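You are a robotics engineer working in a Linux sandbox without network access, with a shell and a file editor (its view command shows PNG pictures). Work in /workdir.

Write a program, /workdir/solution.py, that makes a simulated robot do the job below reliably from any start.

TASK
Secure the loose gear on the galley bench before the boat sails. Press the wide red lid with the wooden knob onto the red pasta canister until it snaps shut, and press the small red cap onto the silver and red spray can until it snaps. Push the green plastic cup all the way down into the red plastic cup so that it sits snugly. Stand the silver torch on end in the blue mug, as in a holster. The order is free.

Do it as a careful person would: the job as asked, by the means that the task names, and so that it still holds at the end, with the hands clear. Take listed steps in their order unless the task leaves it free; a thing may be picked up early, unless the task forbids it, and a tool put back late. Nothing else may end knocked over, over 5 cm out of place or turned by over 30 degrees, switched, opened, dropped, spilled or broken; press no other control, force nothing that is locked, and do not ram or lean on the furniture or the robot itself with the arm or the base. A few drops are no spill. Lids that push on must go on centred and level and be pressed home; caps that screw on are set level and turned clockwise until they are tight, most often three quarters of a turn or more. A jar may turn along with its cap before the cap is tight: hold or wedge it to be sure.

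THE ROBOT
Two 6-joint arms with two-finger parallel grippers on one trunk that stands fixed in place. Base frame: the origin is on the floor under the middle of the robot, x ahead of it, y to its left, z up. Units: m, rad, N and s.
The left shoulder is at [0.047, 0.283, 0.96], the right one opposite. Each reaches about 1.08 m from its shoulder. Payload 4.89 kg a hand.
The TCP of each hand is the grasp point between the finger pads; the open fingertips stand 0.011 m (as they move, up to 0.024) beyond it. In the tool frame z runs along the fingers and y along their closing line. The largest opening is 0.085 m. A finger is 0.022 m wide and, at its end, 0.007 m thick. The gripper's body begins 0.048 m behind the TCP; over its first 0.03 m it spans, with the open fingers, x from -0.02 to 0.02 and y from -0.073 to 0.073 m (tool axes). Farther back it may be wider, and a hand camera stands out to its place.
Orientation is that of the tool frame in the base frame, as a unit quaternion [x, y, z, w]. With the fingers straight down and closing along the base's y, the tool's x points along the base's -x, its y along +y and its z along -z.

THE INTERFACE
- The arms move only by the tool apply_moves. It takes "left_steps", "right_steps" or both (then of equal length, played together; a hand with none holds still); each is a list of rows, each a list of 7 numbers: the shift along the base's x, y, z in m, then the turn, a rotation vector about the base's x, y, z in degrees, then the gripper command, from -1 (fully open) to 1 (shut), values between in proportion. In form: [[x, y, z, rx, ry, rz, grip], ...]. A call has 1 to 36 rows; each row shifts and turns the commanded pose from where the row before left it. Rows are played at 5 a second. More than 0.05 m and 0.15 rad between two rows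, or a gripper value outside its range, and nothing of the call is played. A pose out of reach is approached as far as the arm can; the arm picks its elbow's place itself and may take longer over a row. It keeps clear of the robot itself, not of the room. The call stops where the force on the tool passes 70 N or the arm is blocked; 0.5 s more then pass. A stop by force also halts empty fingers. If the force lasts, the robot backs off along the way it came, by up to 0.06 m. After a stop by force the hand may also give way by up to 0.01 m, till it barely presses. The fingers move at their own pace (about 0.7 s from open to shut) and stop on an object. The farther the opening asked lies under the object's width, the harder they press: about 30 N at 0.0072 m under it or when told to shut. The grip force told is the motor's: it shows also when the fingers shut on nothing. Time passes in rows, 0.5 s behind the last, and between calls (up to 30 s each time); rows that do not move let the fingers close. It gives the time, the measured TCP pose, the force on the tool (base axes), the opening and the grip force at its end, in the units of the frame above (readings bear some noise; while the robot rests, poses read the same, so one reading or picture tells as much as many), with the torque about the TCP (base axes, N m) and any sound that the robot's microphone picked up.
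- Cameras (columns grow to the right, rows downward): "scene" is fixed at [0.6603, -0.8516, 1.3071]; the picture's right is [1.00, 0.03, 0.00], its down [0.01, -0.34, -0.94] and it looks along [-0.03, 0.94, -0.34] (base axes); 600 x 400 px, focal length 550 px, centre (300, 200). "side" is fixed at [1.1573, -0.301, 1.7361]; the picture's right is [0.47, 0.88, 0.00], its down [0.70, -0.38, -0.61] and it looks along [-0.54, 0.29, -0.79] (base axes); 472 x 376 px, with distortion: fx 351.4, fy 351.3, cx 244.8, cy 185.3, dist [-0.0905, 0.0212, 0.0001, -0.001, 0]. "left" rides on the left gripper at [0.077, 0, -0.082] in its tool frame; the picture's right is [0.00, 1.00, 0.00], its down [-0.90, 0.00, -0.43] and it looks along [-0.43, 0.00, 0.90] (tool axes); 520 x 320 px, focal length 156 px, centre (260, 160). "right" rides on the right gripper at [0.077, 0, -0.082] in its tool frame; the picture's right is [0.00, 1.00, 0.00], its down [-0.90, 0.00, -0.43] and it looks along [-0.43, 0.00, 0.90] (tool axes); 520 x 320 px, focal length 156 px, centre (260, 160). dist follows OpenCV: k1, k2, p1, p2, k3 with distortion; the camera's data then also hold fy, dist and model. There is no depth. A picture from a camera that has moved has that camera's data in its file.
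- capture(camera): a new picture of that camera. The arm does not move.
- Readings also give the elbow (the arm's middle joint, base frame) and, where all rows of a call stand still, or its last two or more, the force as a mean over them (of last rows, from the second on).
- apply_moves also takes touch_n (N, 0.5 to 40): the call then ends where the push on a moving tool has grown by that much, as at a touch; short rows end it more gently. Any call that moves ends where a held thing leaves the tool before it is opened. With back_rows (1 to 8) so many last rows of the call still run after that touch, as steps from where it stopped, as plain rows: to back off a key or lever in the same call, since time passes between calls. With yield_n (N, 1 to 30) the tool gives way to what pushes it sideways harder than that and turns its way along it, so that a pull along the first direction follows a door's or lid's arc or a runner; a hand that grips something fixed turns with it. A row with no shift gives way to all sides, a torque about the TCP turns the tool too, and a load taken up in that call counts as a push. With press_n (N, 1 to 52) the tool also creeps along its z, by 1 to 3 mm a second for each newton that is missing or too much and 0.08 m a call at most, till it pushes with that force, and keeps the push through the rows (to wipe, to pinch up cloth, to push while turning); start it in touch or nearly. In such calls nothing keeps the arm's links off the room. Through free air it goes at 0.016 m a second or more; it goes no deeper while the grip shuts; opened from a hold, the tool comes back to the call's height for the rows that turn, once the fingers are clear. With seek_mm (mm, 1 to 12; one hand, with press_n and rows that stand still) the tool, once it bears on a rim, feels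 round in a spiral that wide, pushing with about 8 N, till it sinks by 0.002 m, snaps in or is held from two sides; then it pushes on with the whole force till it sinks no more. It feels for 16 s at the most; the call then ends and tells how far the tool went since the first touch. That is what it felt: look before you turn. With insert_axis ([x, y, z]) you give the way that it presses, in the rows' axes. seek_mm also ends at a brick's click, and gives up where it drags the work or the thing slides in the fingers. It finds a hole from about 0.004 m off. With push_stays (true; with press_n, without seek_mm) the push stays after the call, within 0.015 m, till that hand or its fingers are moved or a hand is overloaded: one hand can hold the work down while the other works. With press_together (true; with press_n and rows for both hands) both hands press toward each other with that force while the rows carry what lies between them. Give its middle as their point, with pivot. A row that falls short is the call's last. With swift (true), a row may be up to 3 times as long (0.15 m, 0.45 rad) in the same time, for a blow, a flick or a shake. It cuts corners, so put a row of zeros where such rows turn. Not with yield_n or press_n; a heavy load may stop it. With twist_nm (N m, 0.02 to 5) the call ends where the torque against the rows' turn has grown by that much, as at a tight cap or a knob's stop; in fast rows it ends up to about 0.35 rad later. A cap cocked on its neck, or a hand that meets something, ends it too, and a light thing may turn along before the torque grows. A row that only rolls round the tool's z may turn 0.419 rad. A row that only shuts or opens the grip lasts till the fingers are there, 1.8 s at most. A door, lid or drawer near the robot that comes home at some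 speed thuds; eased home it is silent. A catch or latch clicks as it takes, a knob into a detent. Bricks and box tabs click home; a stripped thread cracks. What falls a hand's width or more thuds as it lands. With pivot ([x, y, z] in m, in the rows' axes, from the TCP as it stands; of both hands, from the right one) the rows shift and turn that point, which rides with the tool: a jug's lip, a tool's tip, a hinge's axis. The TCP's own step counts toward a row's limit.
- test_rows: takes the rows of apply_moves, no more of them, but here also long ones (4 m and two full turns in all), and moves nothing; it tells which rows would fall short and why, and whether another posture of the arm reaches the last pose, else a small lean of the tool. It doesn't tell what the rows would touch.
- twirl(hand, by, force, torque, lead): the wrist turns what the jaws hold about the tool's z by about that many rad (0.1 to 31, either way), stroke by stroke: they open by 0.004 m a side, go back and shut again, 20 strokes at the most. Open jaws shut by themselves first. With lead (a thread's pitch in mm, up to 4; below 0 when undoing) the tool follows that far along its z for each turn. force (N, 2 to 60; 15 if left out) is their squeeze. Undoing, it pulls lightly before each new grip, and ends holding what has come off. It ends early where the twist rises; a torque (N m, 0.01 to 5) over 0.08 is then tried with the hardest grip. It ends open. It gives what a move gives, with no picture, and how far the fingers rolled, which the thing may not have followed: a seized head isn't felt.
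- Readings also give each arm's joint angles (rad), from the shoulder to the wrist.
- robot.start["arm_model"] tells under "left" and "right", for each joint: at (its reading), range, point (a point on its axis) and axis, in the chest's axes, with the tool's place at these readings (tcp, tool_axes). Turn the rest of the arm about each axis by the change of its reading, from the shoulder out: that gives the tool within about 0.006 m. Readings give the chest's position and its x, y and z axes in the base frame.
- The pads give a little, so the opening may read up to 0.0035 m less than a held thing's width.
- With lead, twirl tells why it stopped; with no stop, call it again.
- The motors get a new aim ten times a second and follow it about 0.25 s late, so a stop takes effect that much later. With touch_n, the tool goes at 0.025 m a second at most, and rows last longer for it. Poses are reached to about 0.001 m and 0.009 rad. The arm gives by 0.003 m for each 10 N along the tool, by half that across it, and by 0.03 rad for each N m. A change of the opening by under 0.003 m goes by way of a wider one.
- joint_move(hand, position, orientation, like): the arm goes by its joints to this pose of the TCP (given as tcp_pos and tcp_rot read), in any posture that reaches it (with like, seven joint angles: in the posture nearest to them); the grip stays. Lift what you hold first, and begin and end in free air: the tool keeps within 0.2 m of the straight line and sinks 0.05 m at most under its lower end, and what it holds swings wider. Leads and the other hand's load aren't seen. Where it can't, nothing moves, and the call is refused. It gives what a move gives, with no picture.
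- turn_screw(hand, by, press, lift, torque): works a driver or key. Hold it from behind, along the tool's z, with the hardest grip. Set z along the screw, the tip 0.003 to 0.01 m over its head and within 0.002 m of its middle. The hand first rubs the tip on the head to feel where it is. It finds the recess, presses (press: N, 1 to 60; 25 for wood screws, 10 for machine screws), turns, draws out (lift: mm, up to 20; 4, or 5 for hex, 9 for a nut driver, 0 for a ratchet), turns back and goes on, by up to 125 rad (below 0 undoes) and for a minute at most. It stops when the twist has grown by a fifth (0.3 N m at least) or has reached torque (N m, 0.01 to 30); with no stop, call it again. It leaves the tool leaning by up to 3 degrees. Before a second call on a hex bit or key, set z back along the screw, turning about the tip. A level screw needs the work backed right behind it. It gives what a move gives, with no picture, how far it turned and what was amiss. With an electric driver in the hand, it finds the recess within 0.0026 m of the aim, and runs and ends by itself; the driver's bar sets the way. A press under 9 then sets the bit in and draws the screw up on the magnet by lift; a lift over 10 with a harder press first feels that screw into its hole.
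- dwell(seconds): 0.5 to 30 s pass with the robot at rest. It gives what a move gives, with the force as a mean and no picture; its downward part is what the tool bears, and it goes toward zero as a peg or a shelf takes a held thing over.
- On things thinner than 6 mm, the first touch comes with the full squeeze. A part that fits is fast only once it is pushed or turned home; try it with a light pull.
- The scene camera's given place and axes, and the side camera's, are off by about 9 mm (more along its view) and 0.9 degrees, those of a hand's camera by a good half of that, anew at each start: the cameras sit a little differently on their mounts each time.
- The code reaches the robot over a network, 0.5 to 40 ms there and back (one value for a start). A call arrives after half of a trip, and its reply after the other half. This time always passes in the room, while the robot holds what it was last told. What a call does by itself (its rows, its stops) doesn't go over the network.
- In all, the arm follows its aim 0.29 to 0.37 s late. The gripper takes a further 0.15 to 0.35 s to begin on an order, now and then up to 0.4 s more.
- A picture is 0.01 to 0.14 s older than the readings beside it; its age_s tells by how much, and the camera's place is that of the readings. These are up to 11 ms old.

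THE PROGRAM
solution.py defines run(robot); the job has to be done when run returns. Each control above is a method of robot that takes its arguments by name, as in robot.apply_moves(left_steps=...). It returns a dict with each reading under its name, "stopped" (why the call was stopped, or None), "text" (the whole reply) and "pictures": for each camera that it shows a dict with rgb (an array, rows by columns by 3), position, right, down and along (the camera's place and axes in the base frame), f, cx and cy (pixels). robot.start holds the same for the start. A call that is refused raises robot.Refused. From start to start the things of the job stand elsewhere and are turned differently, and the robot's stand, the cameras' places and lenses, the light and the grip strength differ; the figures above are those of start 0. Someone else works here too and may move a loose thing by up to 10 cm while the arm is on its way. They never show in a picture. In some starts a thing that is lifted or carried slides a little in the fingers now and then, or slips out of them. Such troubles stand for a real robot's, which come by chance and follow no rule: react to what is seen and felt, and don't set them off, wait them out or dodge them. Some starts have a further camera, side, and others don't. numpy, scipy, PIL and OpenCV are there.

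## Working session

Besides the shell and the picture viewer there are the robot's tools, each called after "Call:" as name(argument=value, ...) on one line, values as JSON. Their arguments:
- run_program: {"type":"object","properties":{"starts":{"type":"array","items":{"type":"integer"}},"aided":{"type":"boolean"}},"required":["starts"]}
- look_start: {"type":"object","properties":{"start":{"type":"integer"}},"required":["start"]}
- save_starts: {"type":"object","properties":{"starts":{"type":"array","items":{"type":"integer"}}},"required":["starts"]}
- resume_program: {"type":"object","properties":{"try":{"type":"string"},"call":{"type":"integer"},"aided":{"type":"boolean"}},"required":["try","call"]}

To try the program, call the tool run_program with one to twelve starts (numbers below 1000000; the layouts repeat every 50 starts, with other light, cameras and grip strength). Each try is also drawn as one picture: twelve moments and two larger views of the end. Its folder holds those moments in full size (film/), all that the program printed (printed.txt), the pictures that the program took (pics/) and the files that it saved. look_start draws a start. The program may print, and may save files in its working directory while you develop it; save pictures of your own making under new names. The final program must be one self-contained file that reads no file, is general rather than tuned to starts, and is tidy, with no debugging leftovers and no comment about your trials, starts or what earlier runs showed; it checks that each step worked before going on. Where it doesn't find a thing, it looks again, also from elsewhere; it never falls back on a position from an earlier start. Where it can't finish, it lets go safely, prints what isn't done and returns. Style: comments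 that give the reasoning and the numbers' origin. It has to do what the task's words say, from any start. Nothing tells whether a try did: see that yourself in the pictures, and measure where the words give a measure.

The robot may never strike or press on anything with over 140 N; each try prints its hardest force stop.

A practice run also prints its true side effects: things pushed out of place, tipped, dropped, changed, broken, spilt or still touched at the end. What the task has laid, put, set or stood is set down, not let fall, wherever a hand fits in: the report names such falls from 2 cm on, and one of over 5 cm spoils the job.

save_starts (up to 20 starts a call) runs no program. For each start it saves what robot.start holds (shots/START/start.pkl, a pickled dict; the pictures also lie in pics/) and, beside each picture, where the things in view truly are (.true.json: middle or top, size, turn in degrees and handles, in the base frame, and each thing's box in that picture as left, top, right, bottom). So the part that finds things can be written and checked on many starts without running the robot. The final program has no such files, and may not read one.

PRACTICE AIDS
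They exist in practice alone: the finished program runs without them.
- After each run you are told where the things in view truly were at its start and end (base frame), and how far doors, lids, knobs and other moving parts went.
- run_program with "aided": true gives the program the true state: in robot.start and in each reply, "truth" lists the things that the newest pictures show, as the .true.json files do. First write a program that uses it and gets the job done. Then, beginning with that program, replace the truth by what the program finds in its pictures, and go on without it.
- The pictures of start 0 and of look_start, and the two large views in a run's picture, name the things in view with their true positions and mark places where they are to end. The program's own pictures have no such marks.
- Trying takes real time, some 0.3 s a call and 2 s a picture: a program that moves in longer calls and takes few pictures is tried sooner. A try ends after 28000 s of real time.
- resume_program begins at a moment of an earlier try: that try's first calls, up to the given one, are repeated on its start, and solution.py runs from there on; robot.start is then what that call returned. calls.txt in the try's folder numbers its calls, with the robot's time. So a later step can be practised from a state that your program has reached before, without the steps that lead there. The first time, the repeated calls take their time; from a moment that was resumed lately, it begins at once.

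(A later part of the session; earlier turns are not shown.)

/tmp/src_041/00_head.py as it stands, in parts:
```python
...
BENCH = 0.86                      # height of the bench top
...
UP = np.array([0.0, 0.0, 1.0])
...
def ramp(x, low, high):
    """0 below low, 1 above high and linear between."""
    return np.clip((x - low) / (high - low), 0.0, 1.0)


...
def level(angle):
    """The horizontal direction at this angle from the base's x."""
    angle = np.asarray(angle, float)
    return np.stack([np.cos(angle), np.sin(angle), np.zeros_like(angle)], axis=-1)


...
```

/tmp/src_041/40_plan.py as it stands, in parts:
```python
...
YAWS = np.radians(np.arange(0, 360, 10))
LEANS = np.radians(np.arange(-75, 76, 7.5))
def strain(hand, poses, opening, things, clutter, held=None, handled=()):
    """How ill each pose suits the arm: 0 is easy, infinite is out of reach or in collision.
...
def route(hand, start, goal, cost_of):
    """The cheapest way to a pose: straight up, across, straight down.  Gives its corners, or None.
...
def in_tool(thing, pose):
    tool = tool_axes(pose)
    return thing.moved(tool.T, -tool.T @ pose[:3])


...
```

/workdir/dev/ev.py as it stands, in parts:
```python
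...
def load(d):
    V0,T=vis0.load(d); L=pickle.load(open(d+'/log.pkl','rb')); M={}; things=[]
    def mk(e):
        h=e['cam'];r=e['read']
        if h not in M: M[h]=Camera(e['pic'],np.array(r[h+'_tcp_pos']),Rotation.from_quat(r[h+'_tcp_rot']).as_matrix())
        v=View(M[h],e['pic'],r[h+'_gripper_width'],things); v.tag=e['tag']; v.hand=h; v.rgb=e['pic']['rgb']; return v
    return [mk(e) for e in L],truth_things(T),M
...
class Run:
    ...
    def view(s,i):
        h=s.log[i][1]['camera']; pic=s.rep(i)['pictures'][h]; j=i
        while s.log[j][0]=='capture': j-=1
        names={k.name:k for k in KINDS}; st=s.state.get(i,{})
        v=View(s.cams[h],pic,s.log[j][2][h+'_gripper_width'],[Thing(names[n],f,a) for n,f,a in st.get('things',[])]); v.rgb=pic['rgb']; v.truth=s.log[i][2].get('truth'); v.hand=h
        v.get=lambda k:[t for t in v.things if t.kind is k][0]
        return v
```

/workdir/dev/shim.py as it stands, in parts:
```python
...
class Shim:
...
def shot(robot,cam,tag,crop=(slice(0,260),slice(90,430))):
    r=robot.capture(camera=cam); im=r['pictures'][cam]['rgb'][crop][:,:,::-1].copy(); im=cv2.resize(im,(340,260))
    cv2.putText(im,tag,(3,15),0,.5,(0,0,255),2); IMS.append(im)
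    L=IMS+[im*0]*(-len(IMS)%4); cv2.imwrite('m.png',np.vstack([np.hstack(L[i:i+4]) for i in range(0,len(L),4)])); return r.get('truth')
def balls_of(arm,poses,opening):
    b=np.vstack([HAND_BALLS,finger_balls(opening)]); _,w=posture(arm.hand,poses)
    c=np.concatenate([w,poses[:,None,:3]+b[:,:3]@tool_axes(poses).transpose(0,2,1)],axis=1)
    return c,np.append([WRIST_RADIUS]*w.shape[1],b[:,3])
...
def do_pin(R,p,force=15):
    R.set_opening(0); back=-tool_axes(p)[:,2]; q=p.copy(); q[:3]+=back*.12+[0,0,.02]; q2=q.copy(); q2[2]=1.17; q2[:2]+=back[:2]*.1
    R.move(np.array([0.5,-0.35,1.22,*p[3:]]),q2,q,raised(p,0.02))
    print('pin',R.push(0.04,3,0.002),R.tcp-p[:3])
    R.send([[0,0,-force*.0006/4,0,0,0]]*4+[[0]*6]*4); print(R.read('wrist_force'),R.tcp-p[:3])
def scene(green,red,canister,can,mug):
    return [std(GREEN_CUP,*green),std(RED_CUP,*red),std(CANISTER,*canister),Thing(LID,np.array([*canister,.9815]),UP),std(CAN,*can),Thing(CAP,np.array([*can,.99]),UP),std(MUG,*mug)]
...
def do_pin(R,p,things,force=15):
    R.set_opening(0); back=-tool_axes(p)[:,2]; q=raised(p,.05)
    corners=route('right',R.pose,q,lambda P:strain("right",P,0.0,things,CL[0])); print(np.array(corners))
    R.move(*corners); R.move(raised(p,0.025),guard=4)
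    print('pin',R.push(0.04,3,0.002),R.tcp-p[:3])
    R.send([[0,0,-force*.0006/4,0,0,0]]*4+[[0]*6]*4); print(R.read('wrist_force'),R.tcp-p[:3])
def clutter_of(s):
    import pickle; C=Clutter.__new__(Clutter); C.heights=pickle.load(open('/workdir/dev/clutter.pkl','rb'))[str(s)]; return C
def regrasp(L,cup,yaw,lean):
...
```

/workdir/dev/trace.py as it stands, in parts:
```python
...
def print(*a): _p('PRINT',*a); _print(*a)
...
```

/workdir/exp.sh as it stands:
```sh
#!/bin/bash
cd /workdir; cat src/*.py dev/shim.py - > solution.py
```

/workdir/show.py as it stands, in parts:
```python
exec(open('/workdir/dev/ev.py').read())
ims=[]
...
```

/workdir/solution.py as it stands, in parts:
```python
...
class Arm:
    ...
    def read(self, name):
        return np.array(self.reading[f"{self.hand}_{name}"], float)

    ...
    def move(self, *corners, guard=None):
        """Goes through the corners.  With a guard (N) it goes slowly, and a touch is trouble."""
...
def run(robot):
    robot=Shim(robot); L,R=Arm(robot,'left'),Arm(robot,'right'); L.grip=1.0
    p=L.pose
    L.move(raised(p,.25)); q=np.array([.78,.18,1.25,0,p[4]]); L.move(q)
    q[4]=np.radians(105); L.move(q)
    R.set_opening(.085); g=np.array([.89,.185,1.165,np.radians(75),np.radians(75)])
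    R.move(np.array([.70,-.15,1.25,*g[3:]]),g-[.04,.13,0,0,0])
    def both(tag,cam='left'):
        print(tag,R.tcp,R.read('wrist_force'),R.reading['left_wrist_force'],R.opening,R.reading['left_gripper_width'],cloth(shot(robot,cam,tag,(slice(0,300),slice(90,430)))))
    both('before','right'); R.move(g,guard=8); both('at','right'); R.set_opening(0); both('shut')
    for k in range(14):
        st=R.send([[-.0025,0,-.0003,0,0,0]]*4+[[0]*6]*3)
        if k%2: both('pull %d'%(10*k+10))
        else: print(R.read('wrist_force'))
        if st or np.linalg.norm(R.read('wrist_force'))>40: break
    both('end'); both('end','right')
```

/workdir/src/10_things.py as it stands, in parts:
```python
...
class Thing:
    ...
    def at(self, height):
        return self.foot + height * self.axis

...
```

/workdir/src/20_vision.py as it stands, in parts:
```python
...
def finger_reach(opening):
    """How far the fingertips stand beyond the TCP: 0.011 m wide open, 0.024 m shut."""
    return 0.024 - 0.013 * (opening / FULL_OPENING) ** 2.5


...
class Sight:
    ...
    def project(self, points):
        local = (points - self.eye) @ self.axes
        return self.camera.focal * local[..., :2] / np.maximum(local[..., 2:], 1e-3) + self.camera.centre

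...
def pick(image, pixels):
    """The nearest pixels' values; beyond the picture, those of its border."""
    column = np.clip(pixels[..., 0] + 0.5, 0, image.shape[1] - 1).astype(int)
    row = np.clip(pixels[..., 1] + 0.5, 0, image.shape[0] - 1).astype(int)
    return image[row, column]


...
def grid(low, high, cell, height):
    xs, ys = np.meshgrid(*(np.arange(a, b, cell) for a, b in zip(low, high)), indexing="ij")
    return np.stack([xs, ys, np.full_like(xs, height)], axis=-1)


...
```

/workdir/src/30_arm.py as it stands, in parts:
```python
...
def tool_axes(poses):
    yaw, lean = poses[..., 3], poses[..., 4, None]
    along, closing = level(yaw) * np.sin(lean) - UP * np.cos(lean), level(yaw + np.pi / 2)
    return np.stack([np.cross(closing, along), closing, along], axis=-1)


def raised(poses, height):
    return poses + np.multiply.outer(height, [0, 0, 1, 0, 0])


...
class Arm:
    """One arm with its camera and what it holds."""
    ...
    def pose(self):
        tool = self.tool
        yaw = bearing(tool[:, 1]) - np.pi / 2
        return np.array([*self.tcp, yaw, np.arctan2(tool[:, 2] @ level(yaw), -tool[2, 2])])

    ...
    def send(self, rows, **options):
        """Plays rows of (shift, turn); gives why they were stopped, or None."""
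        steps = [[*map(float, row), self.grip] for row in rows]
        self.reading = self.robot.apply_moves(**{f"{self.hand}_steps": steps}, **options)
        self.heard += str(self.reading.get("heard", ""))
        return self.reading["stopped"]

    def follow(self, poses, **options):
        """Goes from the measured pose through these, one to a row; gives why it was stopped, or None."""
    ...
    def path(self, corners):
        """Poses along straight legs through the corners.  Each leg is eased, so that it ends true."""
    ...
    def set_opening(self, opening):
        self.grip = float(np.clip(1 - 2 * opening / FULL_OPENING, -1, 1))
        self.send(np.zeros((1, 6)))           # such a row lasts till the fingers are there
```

Call:
resume_program(try="042_start222", call=106, aided=true)

```text
start 222: the program crashed; ended at 273 s after 10 calls; force stops 0; side effects: beaker is still touched; dish cloth is still touched; picture: runs/044_start222/film.png
truly, at the start (base frame, m): canister middle [0.778, -0.293, 0.927], turned 26.0 degrees; penetrating oil can middle [0.505, 0.248, 0.941], turned 33.0 degrees; plastic cup middle [0.84, 0.209, 0.911], turned -51.0 degrees; spare beaker top [0.73, -0.13, 0.864], turned 49.0 degrees; torch middle [0.536, -0.026, 0.882], turned 40.0 degrees; mug blue top [0.498, -0.24, 0.864], turned -106.0 degrees; lid middle [0.61, 0.33, 0.883], turned -90.0 degrees; enamel mug middle [0.494, -0.255, 0.9], turned -106.0 degrees; dish cloth middle [0.84, 0.181, 0.862]; plastic cup middle [0.73, -0.13, 0.91], turned 49.0 degrees; dish brush middle [0.735, 0.47, 0.88], turned -88.0 degrees
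truly, at the end (base frame, m): canister middle [0.777, -0.293, 0.927], turned 26.0 degrees; penetrating oil can middle [0.506, 0.249, 0.941], turned 33.0 degrees; plastic cup middle [0.822, 0.18, 1.25], turned -90.0 degrees; spare beaker top [0.73, -0.13, 0.864], turned 49.0 degrees; torch middle [0.497, -0.239, 0.946], turned -61.0 degrees; dish cloth middle [0.886, 0.18, 1.2]; lid middle [0.506, 0.249, 1.013], turned -99.0 degrees; side plate middle [1.087, 0.19, 0.87], turned -90.0 degrees; cereal bowl middle [0.9, -0.11, 0.894], turned -90.0 degrees; dish rack middle [0.985, 0.465, 0.923], turned 0.0 degrees; dish brush middle [0.735, 0.47, 0.88], turned -88.0 degrees; plastic cup middle [0.73, -0.13, 0.91], turned 49.0 degrees; teaspoon middle [0.995, -0.1, 0.867], turned -85.0 degrees
truly, parts that move: top drawer unit drawer slides from 0 (shut) to 475 (open) mm: 0 at the start, 0 to 0 on the way, 0 at the end; second drawer unit drawer slides from 0 (shut) to 475 (open) mm: 0 at the start, 0 to 0 on the way, 0 at the end
before [0.851 0.055 1.165] [-0.5 -0.2  0.9] [-0.4, 0.8, -1.0] 0.0849 0.0733 ([[0.885, 0.177, 1.199]], [([0.821, 0.18, 1.25], 90)])
Traceback (most recent call last):
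  File "solution.py", line 1466, in run
    both('before','right'); R.move(g,guard=8); both('at','right'); R.set_opening(0); both('shut')
                            ~~~~~~^^^^^^^^^^^
  File "solution.py", line 702, in move
    raise Trouble(f"the {self.hand} arm was stopped: {stopped}")
<run_path>.Trouble: the right arm was stopped: stopped in row 7 (right hand): the arm was blocked (forearm on something outside); the commanded pose is now the measured one
```

```bash
cd /workdir && python3 - <<'E'
s=open('solution.py').read()
s=s.replace("q=np.array([.78,.18,1.25,0,p[4]])","q=np.array([.74,.15,1.31,0,p[4]])").replace("g=np.array([.89,.185,1.165,np.radians(75),np.radians(75)])","g=np.array([.85,.16,1.215,np.radians(70),np.radians(58)])").replace("R.move(np.array([.70,-.15,1.25,*g[3:]]),g-[.04,.13,0,0,0])","R.move(np.array([.70,-.15,1.25,*g[3:]]),g-[.04,.12,0,0,0])")
open('solution.py','w').write(s)
E
```

```text
(no output)
```

Call:
resume_program(try="042_start222", call=106, aided=true)

```text
start 222: the program ran to its end; ended at 306 s after 36 calls; force stops 0; side effects: beaker is still touched; dish cloth is still touched; picture: runs/045_start222/film.png
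truly, at the start (base frame, m): canister middle [0.778, -0.293, 0.927], turned 26.0 degrees; penetrating oil can middle [0.505, 0.248, 0.941], turned 33.0 degrees; plastic cup middle [0.84, 0.209, 0.911], turned -51.0 degrees; spare beaker top [0.73, -0.13, 0.864], turned 49.0 degrees; torch middle [0.536, -0.026, 0.882], turned 40.0 degrees; mug blue top [0.498, -0.24, 0.864], turned -106.0 degrees; lid middle [0.61, 0.33, 0.883], turned -90.0 degrees; enamel mug middle [0.494, -0.255, 0.9], turned -106.0 degrees; dish cloth middle [0.84, 0.181, 0.862]; plastic cup middle [0.73, -0.13, 0.91], turned 49.0 degrees; dish brush middle [0.735, 0.47, 0.88], turned -88.0 degrees
truly, at the end (base frame, m): canister middle [0.777, -0.293, 0.927], turned 26.0 degrees; penetrating oil can middle [0.506, 0.249, 0.941], turned 33.0 degrees; plastic cup middle [0.75, 0.146, 1.279], turned -55.0 degrees; spare beaker top [0.73, -0.13, 0.864], turned 49.0 degrees; torch middle [0.497, -0.239, 0.946], turned -61.0 degrees; mug blue top [0.498, -0.24, 0.864], turned -106.0 degrees; dish cloth middle [0.753, 0.15, 1.214]; lid middle [0.506, 0.249, 1.013], turned -99.0 degrees; plastic cup middle [0.73, -0.13, 0.91], turned 49.0 degrees; dish brush middle [0.735, 0.47, 0.88], turned -88.0 degrees; cereal bowl middle [0.9, -0.11, 0.894], turned -90.0 degrees
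truly, parts that move: top drawer unit drawer slides from 0 (shut) to 475 (open) mm: 0 at the start, 0 to 0 on the way, 0 at the end; second drawer unit drawer slides from 0 (shut) to 475 (open) mm: 0 at the start, 0 to 0 on the way, 0 at the end
before [0.81  0.041 1.214] [0.5 0.  0.2] [0.1, 0.2, -0.3] 0.085 0.0733 ([[0.845, 0.144, 1.259]], [([0.781, 0.149, 1.31], 90)])
at [0.851 0.158 1.217] [-0.5 -4.1  0. ] [0.4, 4.4, -1.2] 0.085 0.0733 ([[0.846, 0.154, 1.26]], [([0.781, 0.151, 1.311], 90)])
shut [0.851 0.158 1.217] [-0.4 -3.7  1.1] [0.8, 4.2, -0.5] 0.0041 0.0733 ([[0.846, 0.157, 1.26]], [([0.781, 0.15, 1.311], 90)])
[ 2.1 -2.7  0.5]
pull 20 [0.832 0.158 1.213] [ 3.  -3.6 -0.7] [-2.5, 3.5, 0.0] 0.0041 0.0733 ([[0.834, 0.156, 1.257]], [([0.78, 0.15, 1.31], 90)])
[ 3.8 -3.7 -0.7]
pull 40 [0.812 0.157 1.211] [ 4.  -4.2 -0.1] [-4.1, 4.3, -0.5] 0.0041 0.0733 ([[0.822, 0.155, 1.254]], [([0.779, 0.15, 1.309], 88)])
[ 4.  -4.4 -0.5]
pull 60 [0.792 0.157 1.208] [ 5.1 -5.1  0.7] [-6.3, 5.3, 1.2] 0.0041 0.0733 ([[0.812, 0.155, 1.246]], [([0.778, 0.151, 1.303], 80)])
[ 6.5 -5.8  0.3]
pull 80 [0.773 0.157 1.205] [ 7.4 -6.3  0. ] [-7.4, 6.4, 2.4] 0.0041 0.0733 ([[0.798, 0.154, 1.234]], [([0.774, 0.152, 1.294], 69)])
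[ 8.5 -6.2 -0.4]
pull 100 [0.753 0.157 1.201] [ 8.4 -4.5  1.3] [-8.7, 4.8, 4.0] 0.0041 0.0733 ([[0.781, 0.153, 1.223]], [([0.769, 0.151, 1.285], 57)])
[13.5 -5.  -0.1]
pull 120 [0.736 0.156 1.198] [22.6 -3.2 -1. ] [-22.2, 2.6, 2.0] 0.0041 0.0733 ([[0.766, 0.152, 1.216]], [([0.76, 0.149, 1.28], 50)])
[31.8 -1.6  0. ]
pull 140 [0.722 0.156 1.198] [39.9 -1.2  0. ] [-39.5, 0.9, 2.8] 0.0041 0.0733 ([[0.753, 0.15, 1.214]], [([0.75, 0.146, 1.279], 45)])
end [0.722 0.156 1.198] [39.9 -1.2  0. ] [-39.5, 0.9, 2.8] 0.0041 0.0733 ([[0.753, 0.15, 1.214]], [([0.75, 0.146, 1.279], 45)])
end [0.722 0.156 1.198] [39.9 -1.2  0. ] [-39.5, 0.9, 2.8] 0.0041 0.0733 ([[0.753, 0.15, 1.214]], [([0.75, 0.146, 1.279], 45)])
```

View /workdir/runs/045_start222/m.png

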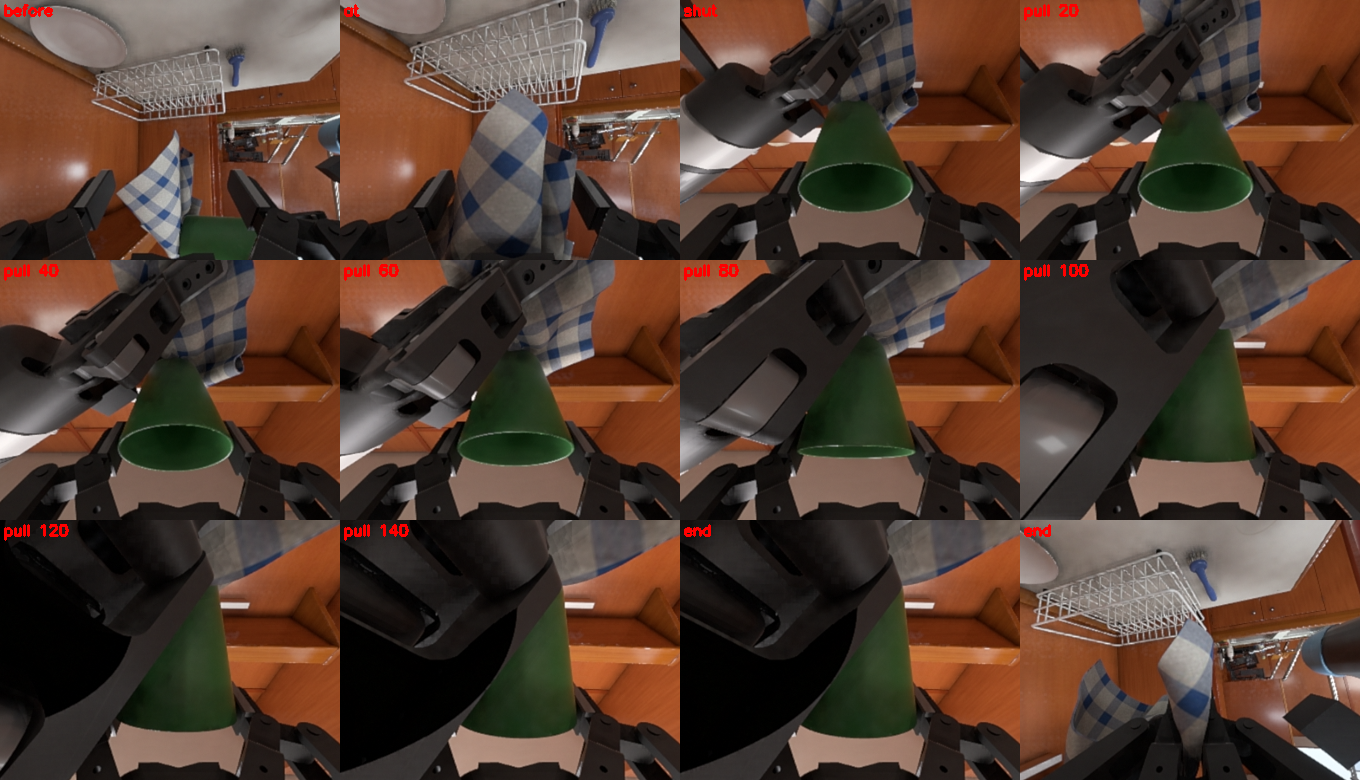

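```bash
cd /workdir && ls runs | tail -3 && tail -22 solution.py
```

```text
043_start222
044_start222
045_start222
    p=np.array([0,0,0,np.radians(yaw),np.radians(lean0+tilt)]); p[:3]=foot-tool_axes(p)@L.held.foot; return p
def low_grasp(L,S,cup,ways,h=.028):
    poses=np.array([(*cup.at(h),np.radians(y),l) for y in ways for l in LEANS])
    c=sum(strain(L.hand,raised(poses,u),.085,S,CL[0],handled=[cup]) for u in (0,.04))
    i=c.argsort()[:4]; print([(np.degrees(poses[k,3:]).round(),round(c[k],2)) for k in i]); return poses[i[0]]
def cloth(T): return [t['centre'] for t in T or [] if t['name']=='dish cloth'],[(t['centre'],t['tilt']) for t in T or [] if t['name']=='plastic cup'][:1]
def run(robot):
    robot=Shim(robot); L,R=Arm(robot,'left'),Arm(robot,'right'); L.grip=1.0
    p=L.pose
    L.move(raised(p,.25)); q=np.array([.74,.15,1.31,0,p[4]]); L.move(q)
    q[4]=np.radians(105); L.move(q)
    R.set_opening(.085); g=np.array([.85,.16,1.215,np.radians(70),np.radians(58)])
    R.move(np.array([.70,-.15,1.25,*g[3:]]),g-[.04,.12,0,0,0])
    def both(tag,cam='left'):
        print(tag,R.tcp,R.read('wrist_force'),R.reading['left_wrist_force'],R.opening,R.reading['left_gripper_width'],cloth(shot(robot,cam,tag,(slice(0,300),slice(90,430)))))
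    both('before','right'); R.move(g,guard=8); both('at','right'); R.set_opening(0); both('shut')
    for k in range(14):
        st=R.send([[-.0025,0,-.0003,0,0,0]]*4+[[0]*6]*3)
        if k%2: both('pull %d'%(10*k+10))
        else: print(R.read('wrist_force'))
        if st or np.linalg.norm(R.read('wrist_force'))>40: break
    both('end'); both('end','right')
```

```bash
cd /workdir && cat > /tmp/a.py <<'E'
exec(open('/workdir/dev/ev.py').read()); exec(open('/workdir/dev/shim.py').read())
import pickle
print(pickle.load(open('dev/clutter.pkl','rb')).keys())
C=clutter_of(124); S=scene((.84,.209),(.73,-.13),(.778,-.293),(.505,.248),(.498,-.24)); cup=S[0]
for way in (30,45,60,75,90,120,150,180):
  for sign in (1,-1):
    yaw=np.radians(way if sign>0 else way+180); row=[]
    for l0 in (-15,-30,-45,-60):
        g=np.array([*cup.at(.08),yaw,np.radians(l0*sign)]); held=in_tool(cup,g)
        c0=strain('left',g[None],.085,S,C,handled=[cup])[0]
        P=[]
        for s in (0,.06,.12):
            p=g.copy(); p[4]+=sign*np.radians(75); p[:3]=cup.foot+[0,0,.032]+s*level(np.radians(way))-tool_axes(p)@held.foot; P.append(p)
        c1=strain('left',np.array(P),.073,S[1:],C,held=held)
        row.append('%d: %.1f %s'%(l0,c0,c1.round(1)))
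    print(way,sign,' | '.join(row))
R=Run('042_start222'); v=R.view(99)
pts=grid((.66,-.05),(1.06,.40),.001,BENCH); im=pick(v.rgb,v.project(pts))[::-1,::-1,::-1].copy()
for x in np.arange(.7,1.06,.1):
    for y in np.arange(0,.4,.1): cv2.putText(im,'+%.1f,%.1f'%(x,y),(int((.40-y)*1000)-5,int((1.06-x)*1000)+4),0,.35,(0,0,255),1)
cv2.imwrite('v/c.png',im)
E
python3 /tmp/a.py
```

```text
dict_keys(['124', '144', '107', '112'])
30 1 -15: 0.1 [inf inf inf] | -30: inf [inf 3.5 1.1] | -45: inf [0.1 1.  1. ] | -60: inf [0.  1.  1.5]
30 -1 -15: 0.1 [inf inf inf] | -30: inf [inf 3.5 1.1] | -45: inf [0.1 1.  1. ] | -60: inf [0.  1.  1.5]
45 1 -15: 0.2 [inf inf inf] | -30: 1.1 [1.4 0.6 1. ] | -45: inf [0.  0.  1.5] | -60: inf [0.  0.  1.5]
45 -1 -15: 0.3 [inf inf inf] | -30: 1.6 [1.4 0.6 1. ] | -45: inf [0.  0.  1.5] | -60: inf [0.  0.  1.5]
60 1 -15: 0.2 [inf inf inf] | -30: 0.7 [0. 0. 1.] | -45: 2.0 [0. 1. 1.] | -60: inf [0.  1.  1.5]
60 -1 -15: 0.3 [0.6 1.7 3. ] | -30: 1.2 [0. 0. 1.] | -45: 2.5 [0. 1. 1.] | -60: inf [0.  1.  1.5]
75 1 -15: 0.3 [inf inf inf] | -30: 0.6 [0. 1. 1.] | -45: 1.7 [0.  1.5 1.5] | -60: 2.6 [0.  1.5 1.5]
75 -1 -15: 0.5 [0.8 1.3 1.4] | -30: 1.0 [0. 1. 1.] | -45: 2.1 [0.  1.5 1.5] | -60: 3.1 [0.  1.5 1.5]
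90 1 -15: 0.2 [inf inf inf] | -30: 0.3 [inf 1.6 1. ] | -45: 1.0 [1.2 1.5 1. ] | -60: 2.8 [1.  1.5 1. ]
90 -1 -15: 0.3 [inf 2.6 1.1] | -30: 0.7 [inf 1.6 1. ] | -45: 1.5 [1.2 1.5 1. ] | -60: 3.3 [1.  1.5 1. ]
120 1 -15: 0.0 [inf inf inf] | -30: 0.0 [inf inf inf] | -45: 0.7 [inf inf 1.6] | -60: 2.9 [inf 1.6 1. ]
120 -1 -15: 0.0 [inf inf inf] | -30: 0.5 [inf inf inf] | -45: 1.5 [inf inf 1.1] | -60: 3.4 [inf 1.7 1. ]
150 1 -15: 0.2 [inf inf inf] | -30: 0.3 [inf inf inf] | -45: 0.8 [inf inf inf] | -60: 2.1 [inf 1.6 1.8]
150 -1 -15: 0.0 [inf inf inf] | -30: 0.0 [inf inf inf] | -45: 0.4 [inf inf inf] | -60: 1.4 [inf 1.2 1. ]
180 1 -15: inf [inf inf inf] | -30: inf [inf inf inf] | -45: inf [inf inf inf] | -60: inf [inf inf inf]
180 -1 -15: 0.0 [inf inf inf] | -30: 0.0 [inf inf inf] | -45: 1.7 [inf inf inf] | -60: inf [inf 1.3 0. ]
```

View /workdir/v/c.png

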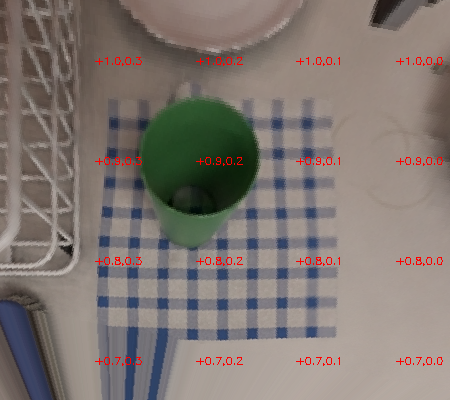

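```bash
cd /workdir && cat >> dev/shim.py <<'E'
S222=scene((.84,.209),(.73,-.13),(.778,-.293),(.505,.248),(.498,-.24))
def cloth(T): return [t['centre'] for t in T or [] if t['name']=='dish cloth'],[(t['centre'],t['tilt']) for t in T or [] if t['name']=='plastic cup'][:1]
class _H:
    def __init__(s,h): s.hand=h
def pin_for(Lposes,spot,things):
    poses=np.array([(*spot,BENCH,y,l) for y,l in product(YAWS,LEANS)]); T=tool_axes(poses)
    poses[:,:3]-=finger_reach(0)*T[...,2]+0.011*np.sign(poses[:,4:].round(3))*T[...,0]
    cost=sum(strain('right',raised(poses,u),0,things,CL[0]) for u in (0,.05))
    c,r=balls_of(_H('right'),poses,0); c2,r2=balls_of(_H('left'),Lposes,.073)
    for cc in c2:
        gap=(np.linalg.norm(c[:,:,None]-cc,axis=-1)-r[:,None]-r2).min(axis=(1,2)); cost=cost+np.where(gap>.003,ramp(gap,.05,0)**2,np.inf)
    cost+=.3*poses[:,4]**2; i=cost.argmin(); return poses[i],cost[i]
def laid_pose(cup,g,tilt,way,s,h=.031):
    held=in_tool(cup,g); p=g.copy(); p[4]+=np.radians(tilt); p[:3]=cup.foot+[0,0,h*abs(np.sin(np.radians(tilt)))+.003]+s*level(np.radians(way))-tool_axes(p)@held.foot; return p
E
cat > /tmp/a.py <<'E'
exec(open('/workdir/dev/ev.py').read()); exec(open('/workdir/dev/shim.py').read())
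CL[0]=clutter_of(124); S=S222; cup=S[0]
for way,spot in ((50,(.74,.085)),(60,(.765,.08)),(70,(.795,.08))):
  for l0,tilt in ((30,-70),(38,-70),(45,-70),(30,-60)):
    g=np.array([*cup.at(.08),np.radians(way+180),np.radians(l0)])
    P=np.array([g]+[laid_pose(cup,g,tilt,way,s) for s in (-.01,.08)])
    p,c=pin_for(P,spot,S); print(way,l0,tilt,strain('left',P,.08,S[1:],CL[0]),p[:3],np.degrees(p[3:]),c)
E
python3 /tmp/a.py
```

```text
50 30 -70 [2.095 0.    1.   ] [0.76  0.085 0.877] [  0. -75.] inf
50 38 -70 [inf  0.  1.] [0.743 0.076 0.885] [110.  45.] 2.95433488422404
50 45 -70 [inf  0.  1.] [0.743 0.076 0.885] [110.  45.] 2.8064434538464296
50 30 -60 [2.095 0.    1.   ] [0.743 0.076 0.885] [110.  45.] 2.7908106282523364
60 30 -70 [1.895 0.    1.   ] [0.785 0.08  0.877] [  0. -75.] inf
60 38 -70 [2.133 0.    1.   ] [0.785 0.08  0.877] [  0. -75.] inf
60 45 -70 [2.924 0.    1.   ] [0.785 0.08  0.877] [  0. -75.] inf
60 30 -60 [1.895 0.    1.   ] [0.77  0.072 0.885] [120.  45.] 4.363170894124268
70 30 -70 [1.835 0.    1.5  ] [0.815 0.08  0.877] [  0. -75.] inf
70 38 -70 [2.087 0.    1.5  ] [0.815 0.08  0.877] [  0. -75.] inf
70 45 -70 [2.68 0.   1.5 ] [0.815 0.08  0.877] [  0. -75.] inf
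70 30 -60 [1.835 0.    1.462] [0.815 0.08  0.877] [  0. -75.] inf
```

```bash
cd /workdir && ./exp.sh <<'E'
def run(robot):
    robot=Shim(robot); L,R=Arm(robot,'left'),Arm(robot,'right')
    CL[0]=clutter_of(124); S=S222; cup=S[0]; way=50; tilt=-66
    g=np.array([*cup.at(.08),np.radians(way+180),np.radians(30)])
    L.set_opening(.085); L.move(raised(L.pose,.08))
    L.move(*route('left',L.pose,raised(g,.06),lambda P:strain('left',P,.085,S,CL[0]))); L.move(g,guard=6); L.set_opening(0); print(L.opening,L.read('grasp_force'))
    g[3]=L.pose[3]
    def both(tag,cam='left'):
        print(tag,L.tcp,L.read('wrist_force'),L.reading['right_wrist_force'],L.opening,cloth(shot(robot,cam,tag,(slice(0,300),slice(90,430)))))
    P=np.array([laid_pose(cup,g,tilt*k/6,way,-.03*k/6) for k in range(7)])
    L.move(*P); both('laid')
    p,c=pin_for(np.array([laid_pose(cup,g,tilt,way,s) for s in (-.03,.08)]),(.735,.08),S); print(p,c)
    do_pin(R,p,S,35); both('pinned','right')
    ray=level(np.radians(way))
    for k in range(16):
        st=L.send([[*(ray*.002),0,0,0]]*4+[[0]*6]*3)
        if k%2: both('pull %d'%(8*k+8))
        else: print(L.read('wrist_force'))
        if st or np.linalg.norm(L.read('wrist_force'))>25: break
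    both('end','right'); shot(robot,'scene','scene',(slice(0,400),slice(0,600)))
E
```

```text
(no output)
```

Call:
resume_program(try="042_start222", call=96, aided=true)

```text
start 222: the program crashed; ended at 233 s after 5 calls; force stops 0; side effects: none; picture: runs/046_start222/film.png
truly, at the start (base frame, m): canister middle [0.778, -0.293, 0.927], turned 26.0 degrees; penetrating oil can middle [0.505, 0.248, 0.941], turned 33.0 degrees; plastic cup middle [0.84, 0.209, 0.911], turned -51.0 degrees; spare beaker top [0.73, -0.13, 0.864], turned 49.0 degrees; torch middle [0.536, -0.026, 0.882], turned 40.0 degrees; mug blue top [0.498, -0.24, 0.864], turned -106.0 degrees; lid middle [0.61, 0.33, 0.883], turned -90.0 degrees; enamel mug middle [0.494, -0.255, 0.9], turned -106.0 degrees; dish cloth middle [0.84, 0.181, 0.862]; plastic cup middle [0.73, -0.13, 0.91], turned 49.0 degrees; dish brush middle [0.735, 0.47, 0.88], turned -88.0 degrees
truly, at the end (base frame, m): canister middle [0.777, -0.293, 0.927], turned 26.0 degrees; penetrating oil can middle [0.506, 0.249, 0.941], turned 33.0 degrees; plastic cup middle [0.84, 0.209, 0.911], turned -51.0 degrees; spare beaker top [0.73, -0.13, 0.864], turned 49.0 degrees; torch middle [0.497, -0.239, 0.946], turned -61.0 degrees; mug blue top [0.498, -0.24, 0.864], turned -106.0 degrees; enamel mug middle [0.494, -0.254, 0.9], turned -106.0 degrees; lid middle [0.777, -0.293, 1.003], turned -80.0 degrees; plastic cup middle [0.73, -0.13, 0.91], turned 49.0 degrees
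truly, parts that move: top drawer unit drawer slides from 0 (shut) to 475 (open) mm: 0 at the start, 0 to 0 on the way, 0 at the end; kitchen scale tare button slides from 0 (shut) to 2 (open) mm: -0 at the start, -0 to -0 on the way, -0 at the end; second drawer unit drawer slides from 0 (shut) to 475 (open) mm: 0 at the start, 0 to 0 on the way, 0 at the end; third drawer unit drawer slides from 0 (shut) to 475 (open) mm: 0 at the start, 0 to 0 on the way, 0 at the end; pan locker door turns from 0 (shut) to 108 (open) degrees: 0 at the start, 0 to 0 on the way, 0 at the end
Traceback (most recent call last):
  File "solution.py", line 1475, in run
    L.move(*route('left',L.pose,raised(g,.06),lambda P:strain('left',P,.085,S,CL[0]))); L.move(g,guard=6); L.set_opening(0); print(L.opening,L.read('grasp_force'))
    ~~~~~~^^^^^^^^^^^^^^^^^^^^^^^^^^^^^^^^^^^^^^^^^^^^^^^^^^^^^^^^^^^^^^^^^^^^^^^^^^^^
TypeError: <run_path>.Arm.move() argument after * must be an iterable, not NoneType
```

```bash
cd /workdir && python3 - <<'E'
s=open('solution.py').read()
s=s.replace("route('left',L.pose,raised(g,.06),lambda","route('left',L.pose,raised(g,.06)*[1,1,1,1,.2],lambda").replace("L.move(g,guard=6); L.set_opening(0); print(L.opening","g[3]=L.pose[3]; L.move(g*[1,1,1,1,.2],g,guard=6); L.set_opening(0); print(L.opening")
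open('solution.py','w').write(s)
E
```

```text
(no output)
```

Call:
resume_program(try="042_start222", call=96, aided=true)

```text
start 222: the program crashed; ended at 243 s after 7 calls; force stops 0; side effects: none; picture: runs/047_start222/film.png
truly, at the start (base frame, m): canister middle [0.778, -0.293, 0.927], turned 26.0 degrees; penetrating oil can middle [0.505, 0.248, 0.941], turned 33.0 degrees; plastic cup middle [0.84, 0.209, 0.911], turned -51.0 degrees; spare beaker top [0.73, -0.13, 0.864], turned 49.0 degrees; torch middle [0.536, -0.026, 0.882], turned 40.0 degrees; mug blue top [0.498, -0.24, 0.864], turned -106.0 degrees; lid middle [0.61, 0.33, 0.883], turned -90.0 degrees; enamel mug middle [0.494, -0.255, 0.9], turned -106.0 degrees; dish cloth middle [0.84, 0.181, 0.862]; plastic cup middle [0.73, -0.13, 0.91], turned 49.0 degrees; dish brush middle [0.735, 0.47, 0.88], turned -88.0 degrees
truly, at the end (base frame, m): canister middle [0.777, -0.293, 0.927], turned 26.0 degrees; penetrating oil can middle [0.506, 0.249, 0.941], turned 33.0 degrees; plastic cup middle [0.84, 0.209, 0.911], turned -51.0 degrees; spare beaker top [0.73, -0.13, 0.864], turned 49.0 degrees; torch middle [0.497, -0.239, 0.946], turned -61.0 degrees; dish cloth middle [0.84, 0.181, 0.862]; side plate middle [1.087, 0.19, 0.87], turned -90.0 degrees; dish brush middle [0.735, 0.47, 0.88], turned -88.0 degrees; dish rack middle [0.985, 0.465, 0.922], turned 0.0 degrees; top drawer unit drawer middle [0.689, 0.405, 0.743], slid to 0.0 (shut 0.0, open 0.475); cereal bowl middle [0.9, -0.11, 0.894], turned -90.0 degrees; lid middle [0.506, 0.249, 1.013], turned -99.0 degrees; plastic cup middle [0.73, -0.13, 0.91], turned 49.0 degrees; teaspoon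 middle [0.995, -0.1, 0.867], turned -85.0 degrees; second drawer unit drawer middle [0.689, 0.405, 0.608], slid to 0.0 (shut 0.0, open 0.475); enamel mug middle [1.14, -0.085, 0.9], turned -170.0 degrees
truly, parts that move: top drawer unit drawer slides from 0 (shut) to 475 (open) mm: 0 at the start, 0 to 0 on the way, 0 at the end; second drawer unit drawer slides from 0 (shut) to 475 (open) mm: 0 at the start, 0 to 0 on the way, 0 at the end
Traceback (most recent call last):
  File "solution.py", line 1475, in run
    L.move(*route('left',L.pose,raised(g,.06)*[1,1,1,1,.2],lambda P:strain('left',P,.085,S,CL[0]))); g[3]=L.pose[3]; L.move(g*[1,1,1,1,.2],g,guard=6); L.set_opening(0); print(L.opening,L.read('grasp_force'))
                                                                                                                     ~~~~~~^^^^^^^^^^^^^^^^^^^^^^^^^^
  File "solution.py", line 702, in move
    raise Trouble(f"the {self.hand} arm was stopped: {stopped}")
<run_path>.Trouble: the left arm was stopped: stopped in row 10 (left hand): the force on the tool changed by as much as was asked; the commanded pose now lies on the row's line, as far along as the tool got
```

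```bash
cd /workdir && python3 - <<'E'
s=open('solution.py').read()
s=s.replace("way=50; tilt=-66","way=50; tilt=-63").replace("cup.at(.08),np.radians(way+180),np.radians(30)","cup.at(.085),np.radians(way+180),np.radians(21)")
open('solution.py','w').write(s)
E
```

```text
(no output)
```

Call:
resume_program(try="042_start222", call=96, aided=true)

```text
start 222: the program crashed; ended at 254 s after 11 calls; force stops 0; side effects: beaker is still touched; picture: runs/048_start222/film.png
truly, at the start (base frame, m): canister middle [0.778, -0.293, 0.927], turned 26.0 degrees; penetrating oil can middle [0.505, 0.248, 0.941], turned 33.0 degrees; plastic cup middle [0.84, 0.209, 0.911], turned -51.0 degrees; spare beaker top [0.73, -0.13, 0.864], turned 49.0 degrees; torch middle [0.536, -0.026, 0.882], turned 40.0 degrees; mug blue top [0.498, -0.24, 0.864], turned -106.0 degrees; lid middle [0.61, 0.33, 0.883], turned -90.0 degrees; enamel mug middle [0.494, -0.255, 0.9], turned -106.0 degrees; dish cloth middle [0.84, 0.181, 0.862]; plastic cup middle [0.73, -0.13, 0.91], turned 49.0 degrees; dish brush middle [0.735, 0.47, 0.88], turned -88.0 degrees
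truly, at the end (base frame, m): canister middle [0.777, -0.293, 0.927], turned 26.0 degrees; penetrating oil can middle [0.506, 0.249, 0.941], turned 33.0 degrees; plastic cup middle [0.792, 0.152, 0.912], turned -45.0 degrees; spare beaker top [0.73, -0.13, 0.864], turned 49.0 degrees; torch middle [0.497, -0.239, 0.946], turned -61.0 degrees; dish cloth middle [0.827, 0.165, 0.87]; plastic cup middle [0.73, -0.13, 0.91], turned 49.0 degrees; cereal bowl middle [0.9, -0.11, 0.894], turned -90.0 degrees; lid middle [0.506, 0.249, 1.013], turned -99.0 degrees; dish brush middle [0.735, 0.47, 0.88], turned -88.0 degrees; side plate middle [1.087, 0.19, 0.87], turned -90.0 degrees; teaspoon middle [0.995, -0.1, 0.867], turned -85.0 degrees; top drawer unit drawer middle [0.689, 0.405, 0.743], slid to 0.0 (shut 0.0, open 0.475); dish rack middle [0.985, 0.465, 0.923], turned 0.0 degrees; lid middle [0.777, -0.293, 1.003], turned -80.0 degrees; second drawer unit drawer middle [0.689, 0.405, 0.608], slid to 0.0 (shut 0.0, open 0.475)
truly, parts that move: top drawer unit drawer slides from 0 (shut) to 475 (open) mm: 0 at the start, 0 to 0 on the way, 0 at the end; second drawer unit drawer slides from 0 (shut) to 475 (open) mm: 0 at the start, 0 to 0 on the way, 0 at the end
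0.0716 42.6
laid [0.772 0.128 0.928] [ 0.4  0.8 -0.5] [0.8, 0.0, 0.5] 0.0716 ([[0.827, 0.165, 0.87]], [([0.792, 0.152, 0.912], 63)])
[ 0.755  0.08   0.877  0.    -1.309] inf
None
Traceback (most recent call last):
  File "solution.py", line 1482, in run
    do_pin(R,p,S,35); both('pinned','right')
    ~~~~~~^^^^^^^^^^
  File "solution.py", line 1442, in do_pin
    R.move(*corners); R.move(raised(p,0.025),guard=4)
    ~~~~~~^^^^^^^^^^
TypeError: <run_path>.Arm.move() argument after * must be an iterable, not NoneType
```

```bash
cd /workdir && cat > /tmp/a.py <<'E'
exec(open('/workdir/dev/ev.py').read()); exec(open('/workdir/dev/shim.py').read())
CL[0]=clutter_of(124); S=S222
for x,y,z in ((.62,.1,1.38),(.7,.1,1.35),(.65,.15,1.38),(.72,.15,1.33)):
    Lp=np.array([[x,y,z,0,.26]]); 
    for yaw,lean in ((90,90),(90,80),(75,90),(90,100),(270,-90),(270,-80)):
        P=np.array([[x,y-d,z+h,np.radians(yaw),np.radians(lean)] for d,h in ((.1,-.15),(0,-.15),(.075,-.1),(.08,-.03),(.105,.06))])
        c,r=balls_of(_H('right'),P,0); c2,r2=balls_of(_H('left'),Lp,.073)
        print(x,y,z,yaw,lean,strain('left',Lp,.08,S[1:],CL[0]),strain('right',P,0,S[1:],CL[0]),(np.linalg.norm(c[:,:,None]-c2[0],axis=-1)-r[:,None]-r2).min(axis=(1,2)))
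E
python3 /tmp/a.py | head -14
```

```text
0.62 0.1 1.38 90 90 [0.135] [inf inf inf inf inf] [0.13  0.091 0.075 0.015 0.007]
0.62 0.1 1.38 90 80 [0.135] [inf inf inf inf inf] [0.133 0.071 0.078 0.016 0.007]
0.62 0.1 1.38 75 90 [0.135] [0.926 0.254 0.71  0.751 0.974] [0.13  0.092 0.075 0.014 0.008]
0.62 0.1 1.38 90 100 [0.135] [inf inf inf inf inf] [0.128 0.109 0.073 0.013 0.008]
0.62 0.1 1.38 270 -90 [0.135] [inf inf inf inf inf] [0.13  0.046 0.075 0.015 0.007]
0.62 0.1 1.38 270 -80 [0.135] [inf inf inf inf inf] [0.109 0.024 0.065 0.016 0.007]
0.7 0.1 1.35 90 90 [inf] [inf inf inf inf inf] [0.13  0.091 0.075 0.015 0.007]
0.7 0.1 1.35 90 80 [inf] [inf inf inf inf inf] [0.133 0.071 0.078 0.016 0.007]
0.7 0.1 1.35 75 90 [inf] [0.994 0.352 0.797 0.835   inf] [0.13  0.092 0.075 0.014 0.008]
0.7 0.1 1.35 90 100 [inf] [inf inf inf inf inf] [0.128 0.109 0.073 0.013 0.008]
0.7 0.1 1.35 270 -90 [inf] [inf inf inf inf inf] [0.13  0.046 0.075 0.015 0.007]
0.7 0.1 1.35 270 -80 [inf] [inf inf inf inf inf] [0.109 0.024 0.065 0.016 0.007]
0.65 0.15 1.38 90 90 [0.139] [inf inf inf inf inf] [0.13  0.091 0.075 0.015 0.007]
0.65 0.15 1.38 90 80 [0.139] [  inf 0.966   inf   inf   inf] [0.133 0.071 0.078 0.016 0.007]
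```

```bash
cd /workdir && ./exp.sh <<'E'
def run(robot):
    robot=Shim(robot); L,R=Arm(robot,'left'),Arm(robot,'right'); L.grip=1.0
    p=L.pose; q=np.array([.62,.1,1.38,np.radians(-30),p[4]])
    L.move(raised(p,.25),q)
    u=level(np.radians(60))
    def rp(d,h): return np.array([*(q[:3]-d*u+h*UP),np.radians(60),np.radians(90)])
    def both(tag,cam='right'):
        T=shot(robot,cam,tag,(slice(20,320),slice(90,430)))
        print(tag,R.read('wrist_force'),R.opening,R.reading['left_gripper_width'],cloth(T))
    R.set_opening(.085); R.move(np.array([.5,-.25,1.3,np.radians(60),np.radians(45)]),rp(.14,-.15)); both('before')
    R.move(rp(-.005,-.155),guard=8); R.set_opening(0); both('shut')
    way=[(.04,-.14),(.07,-.11),(.08,-.08),(.08,-.06),(.08,-.045),(.08,-.03),(.085,-.015),(.09,0),(.095,.015),(.1,.03),(.105,.045),(.11,.06)]
    for d,h in way:
        st=R.follow(R.path([rp(d,h)]),touch_n=12); both('%d %d'%(d*1000,h*1000))
        if np.linalg.norm(R.read('wrist_force'))>22: break
    both('end','left'); shot(robot,'scene','scene',(slice(0,300),slice(100,500)))
E
```

```text
(no output)
```

Call:
resume_program(try="042_start222", call=106, aided=true)

```text
start 222: the program ran to its end; ended at 298 s after 36 calls; force stops 0; side effects: beaker is still touched; dish cloth is still touched; picture: runs/049_start222/film.png
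truly, at the start (base frame, m): canister middle [0.778, -0.293, 0.927], turned 26.0 degrees; penetrating oil can middle [0.505, 0.248, 0.941], turned 33.0 degrees; plastic cup middle [0.84, 0.209, 0.911], turned -51.0 degrees; spare beaker top [0.73, -0.13, 0.864], turned 49.0 degrees; torch middle [0.536, -0.026, 0.882], turned 40.0 degrees; mug blue top [0.498, -0.24, 0.864], turned -106.0 degrees; lid middle [0.61, 0.33, 0.883], turned -90.0 degrees; enamel mug middle [0.494, -0.255, 0.9], turned -106.0 degrees; dish cloth middle [0.84, 0.181, 0.862]; plastic cup middle [0.73, -0.13, 0.91], turned 49.0 degrees; dish brush middle [0.735, 0.47, 0.88], turned -88.0 degrees
truly, at the end (base frame, m): canister middle [0.777, -0.293, 0.927], turned 26.0 degrees; penetrating oil can middle [0.506, 0.249, 0.941], turned 33.0 degrees; plastic cup middle [0.602, 0.082, 1.395], turned -73.0 degrees; spare beaker top [0.73, -0.13, 0.864], turned 49.0 degrees; torch middle [0.497, -0.239, 0.946], turned -61.0 degrees; mug blue top [0.498, -0.24, 0.864], turned -106.0 degrees; dish cloth middle [0.578, 0.024, 1.387]
truly, parts that move: top drawer unit drawer slides from 0 (shut) to 475 (open) mm: 0 at the start, 0 to 0 on the way, 0 at the end; second drawer unit drawer slides from 0 (shut) to 475 (open) mm: 0 at the start, 0 to 0 on the way, 0 at the end
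before [ 0.1  0.1 -0.4] 0.085 0.0733 ([[0.62, 0.092, 1.227]], [([0.621, 0.099, 1.339], 0)])
shut [ 0.9 -0.1  0.1] 0.0043 0.0733 ([[0.624, 0.105, 1.228]], [([0.621, 0.099, 1.339], 0)])
40 -140 [0.6 1.3 0.6] 0.0043 0.0733 ([[0.607, 0.081, 1.239]], [([0.62, 0.098, 1.339], 0)])
70 -110 [4.4 4.8 0.2] 0.0043 0.0733 ([[0.594, 0.058, 1.26]], [([0.619, 0.097, 1.339], 1)])
80 -80 [ 2.8  6.  -6.2] 0.0043 0.0733 ([[0.59, 0.048, 1.285]], [([0.619, 0.096, 1.342], 2)])
80 -60 [  2.9   7.1 -10.9] 0.0043 0.0733 ([[0.588, 0.045, 1.301]], [([0.619, 0.095, 1.344], 2)])
80 -45 [  4.4   6.1 -13.9] 0.0043 0.0733 ([[0.588, 0.045, 1.315]], [([0.618, 0.095, 1.347], 3)])
80 -30 [  4.5   6.6 -19.3] 0.0045 0.0733 ([[0.588, 0.042, 1.327]], [([0.616, 0.093, 1.35], 5)])
85 -15 [ 1.7  2.  -5. ] 0.0042 0.0733 ([[0.588, 0.038, 1.338]], [([0.615, 0.091, 1.355], 7)])
90 0 [ 1.6  1.2 -5.3] 0.0042 0.0733 ([[0.585, 0.035, 1.348]], [([0.612, 0.089, 1.363], 9)])
95 15 [ 0.9  1.4 -6.9] 0.0042 0.0733 ([[0.584, 0.033, 1.358]], [([0.609, 0.087, 1.371], 11)])
100 30 [ 0.9  0.9 -6.8] 0.0042 0.0733 ([[0.581, 0.031, 1.367]], [([0.607, 0.086, 1.378], 12)])
105 45 [ 1.8  0.7 -6.5] 0.0042 0.0733 ([[0.58, 0.028, 1.376]], [([0.604, 0.084, 1.386], 14)])
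110 60 [ 0.9  1.2 -5.6] 0.0042 0.0733 ([[0.578, 0.024, 1.387]], [([0.602, 0.082, 1.395], 16)])
end [ 0.9  1.2 -5.6] 0.0042 0.0733 ([[0.578, 0.025, 1.387]], [([0.602, 0.082, 1.395], 16)])
```

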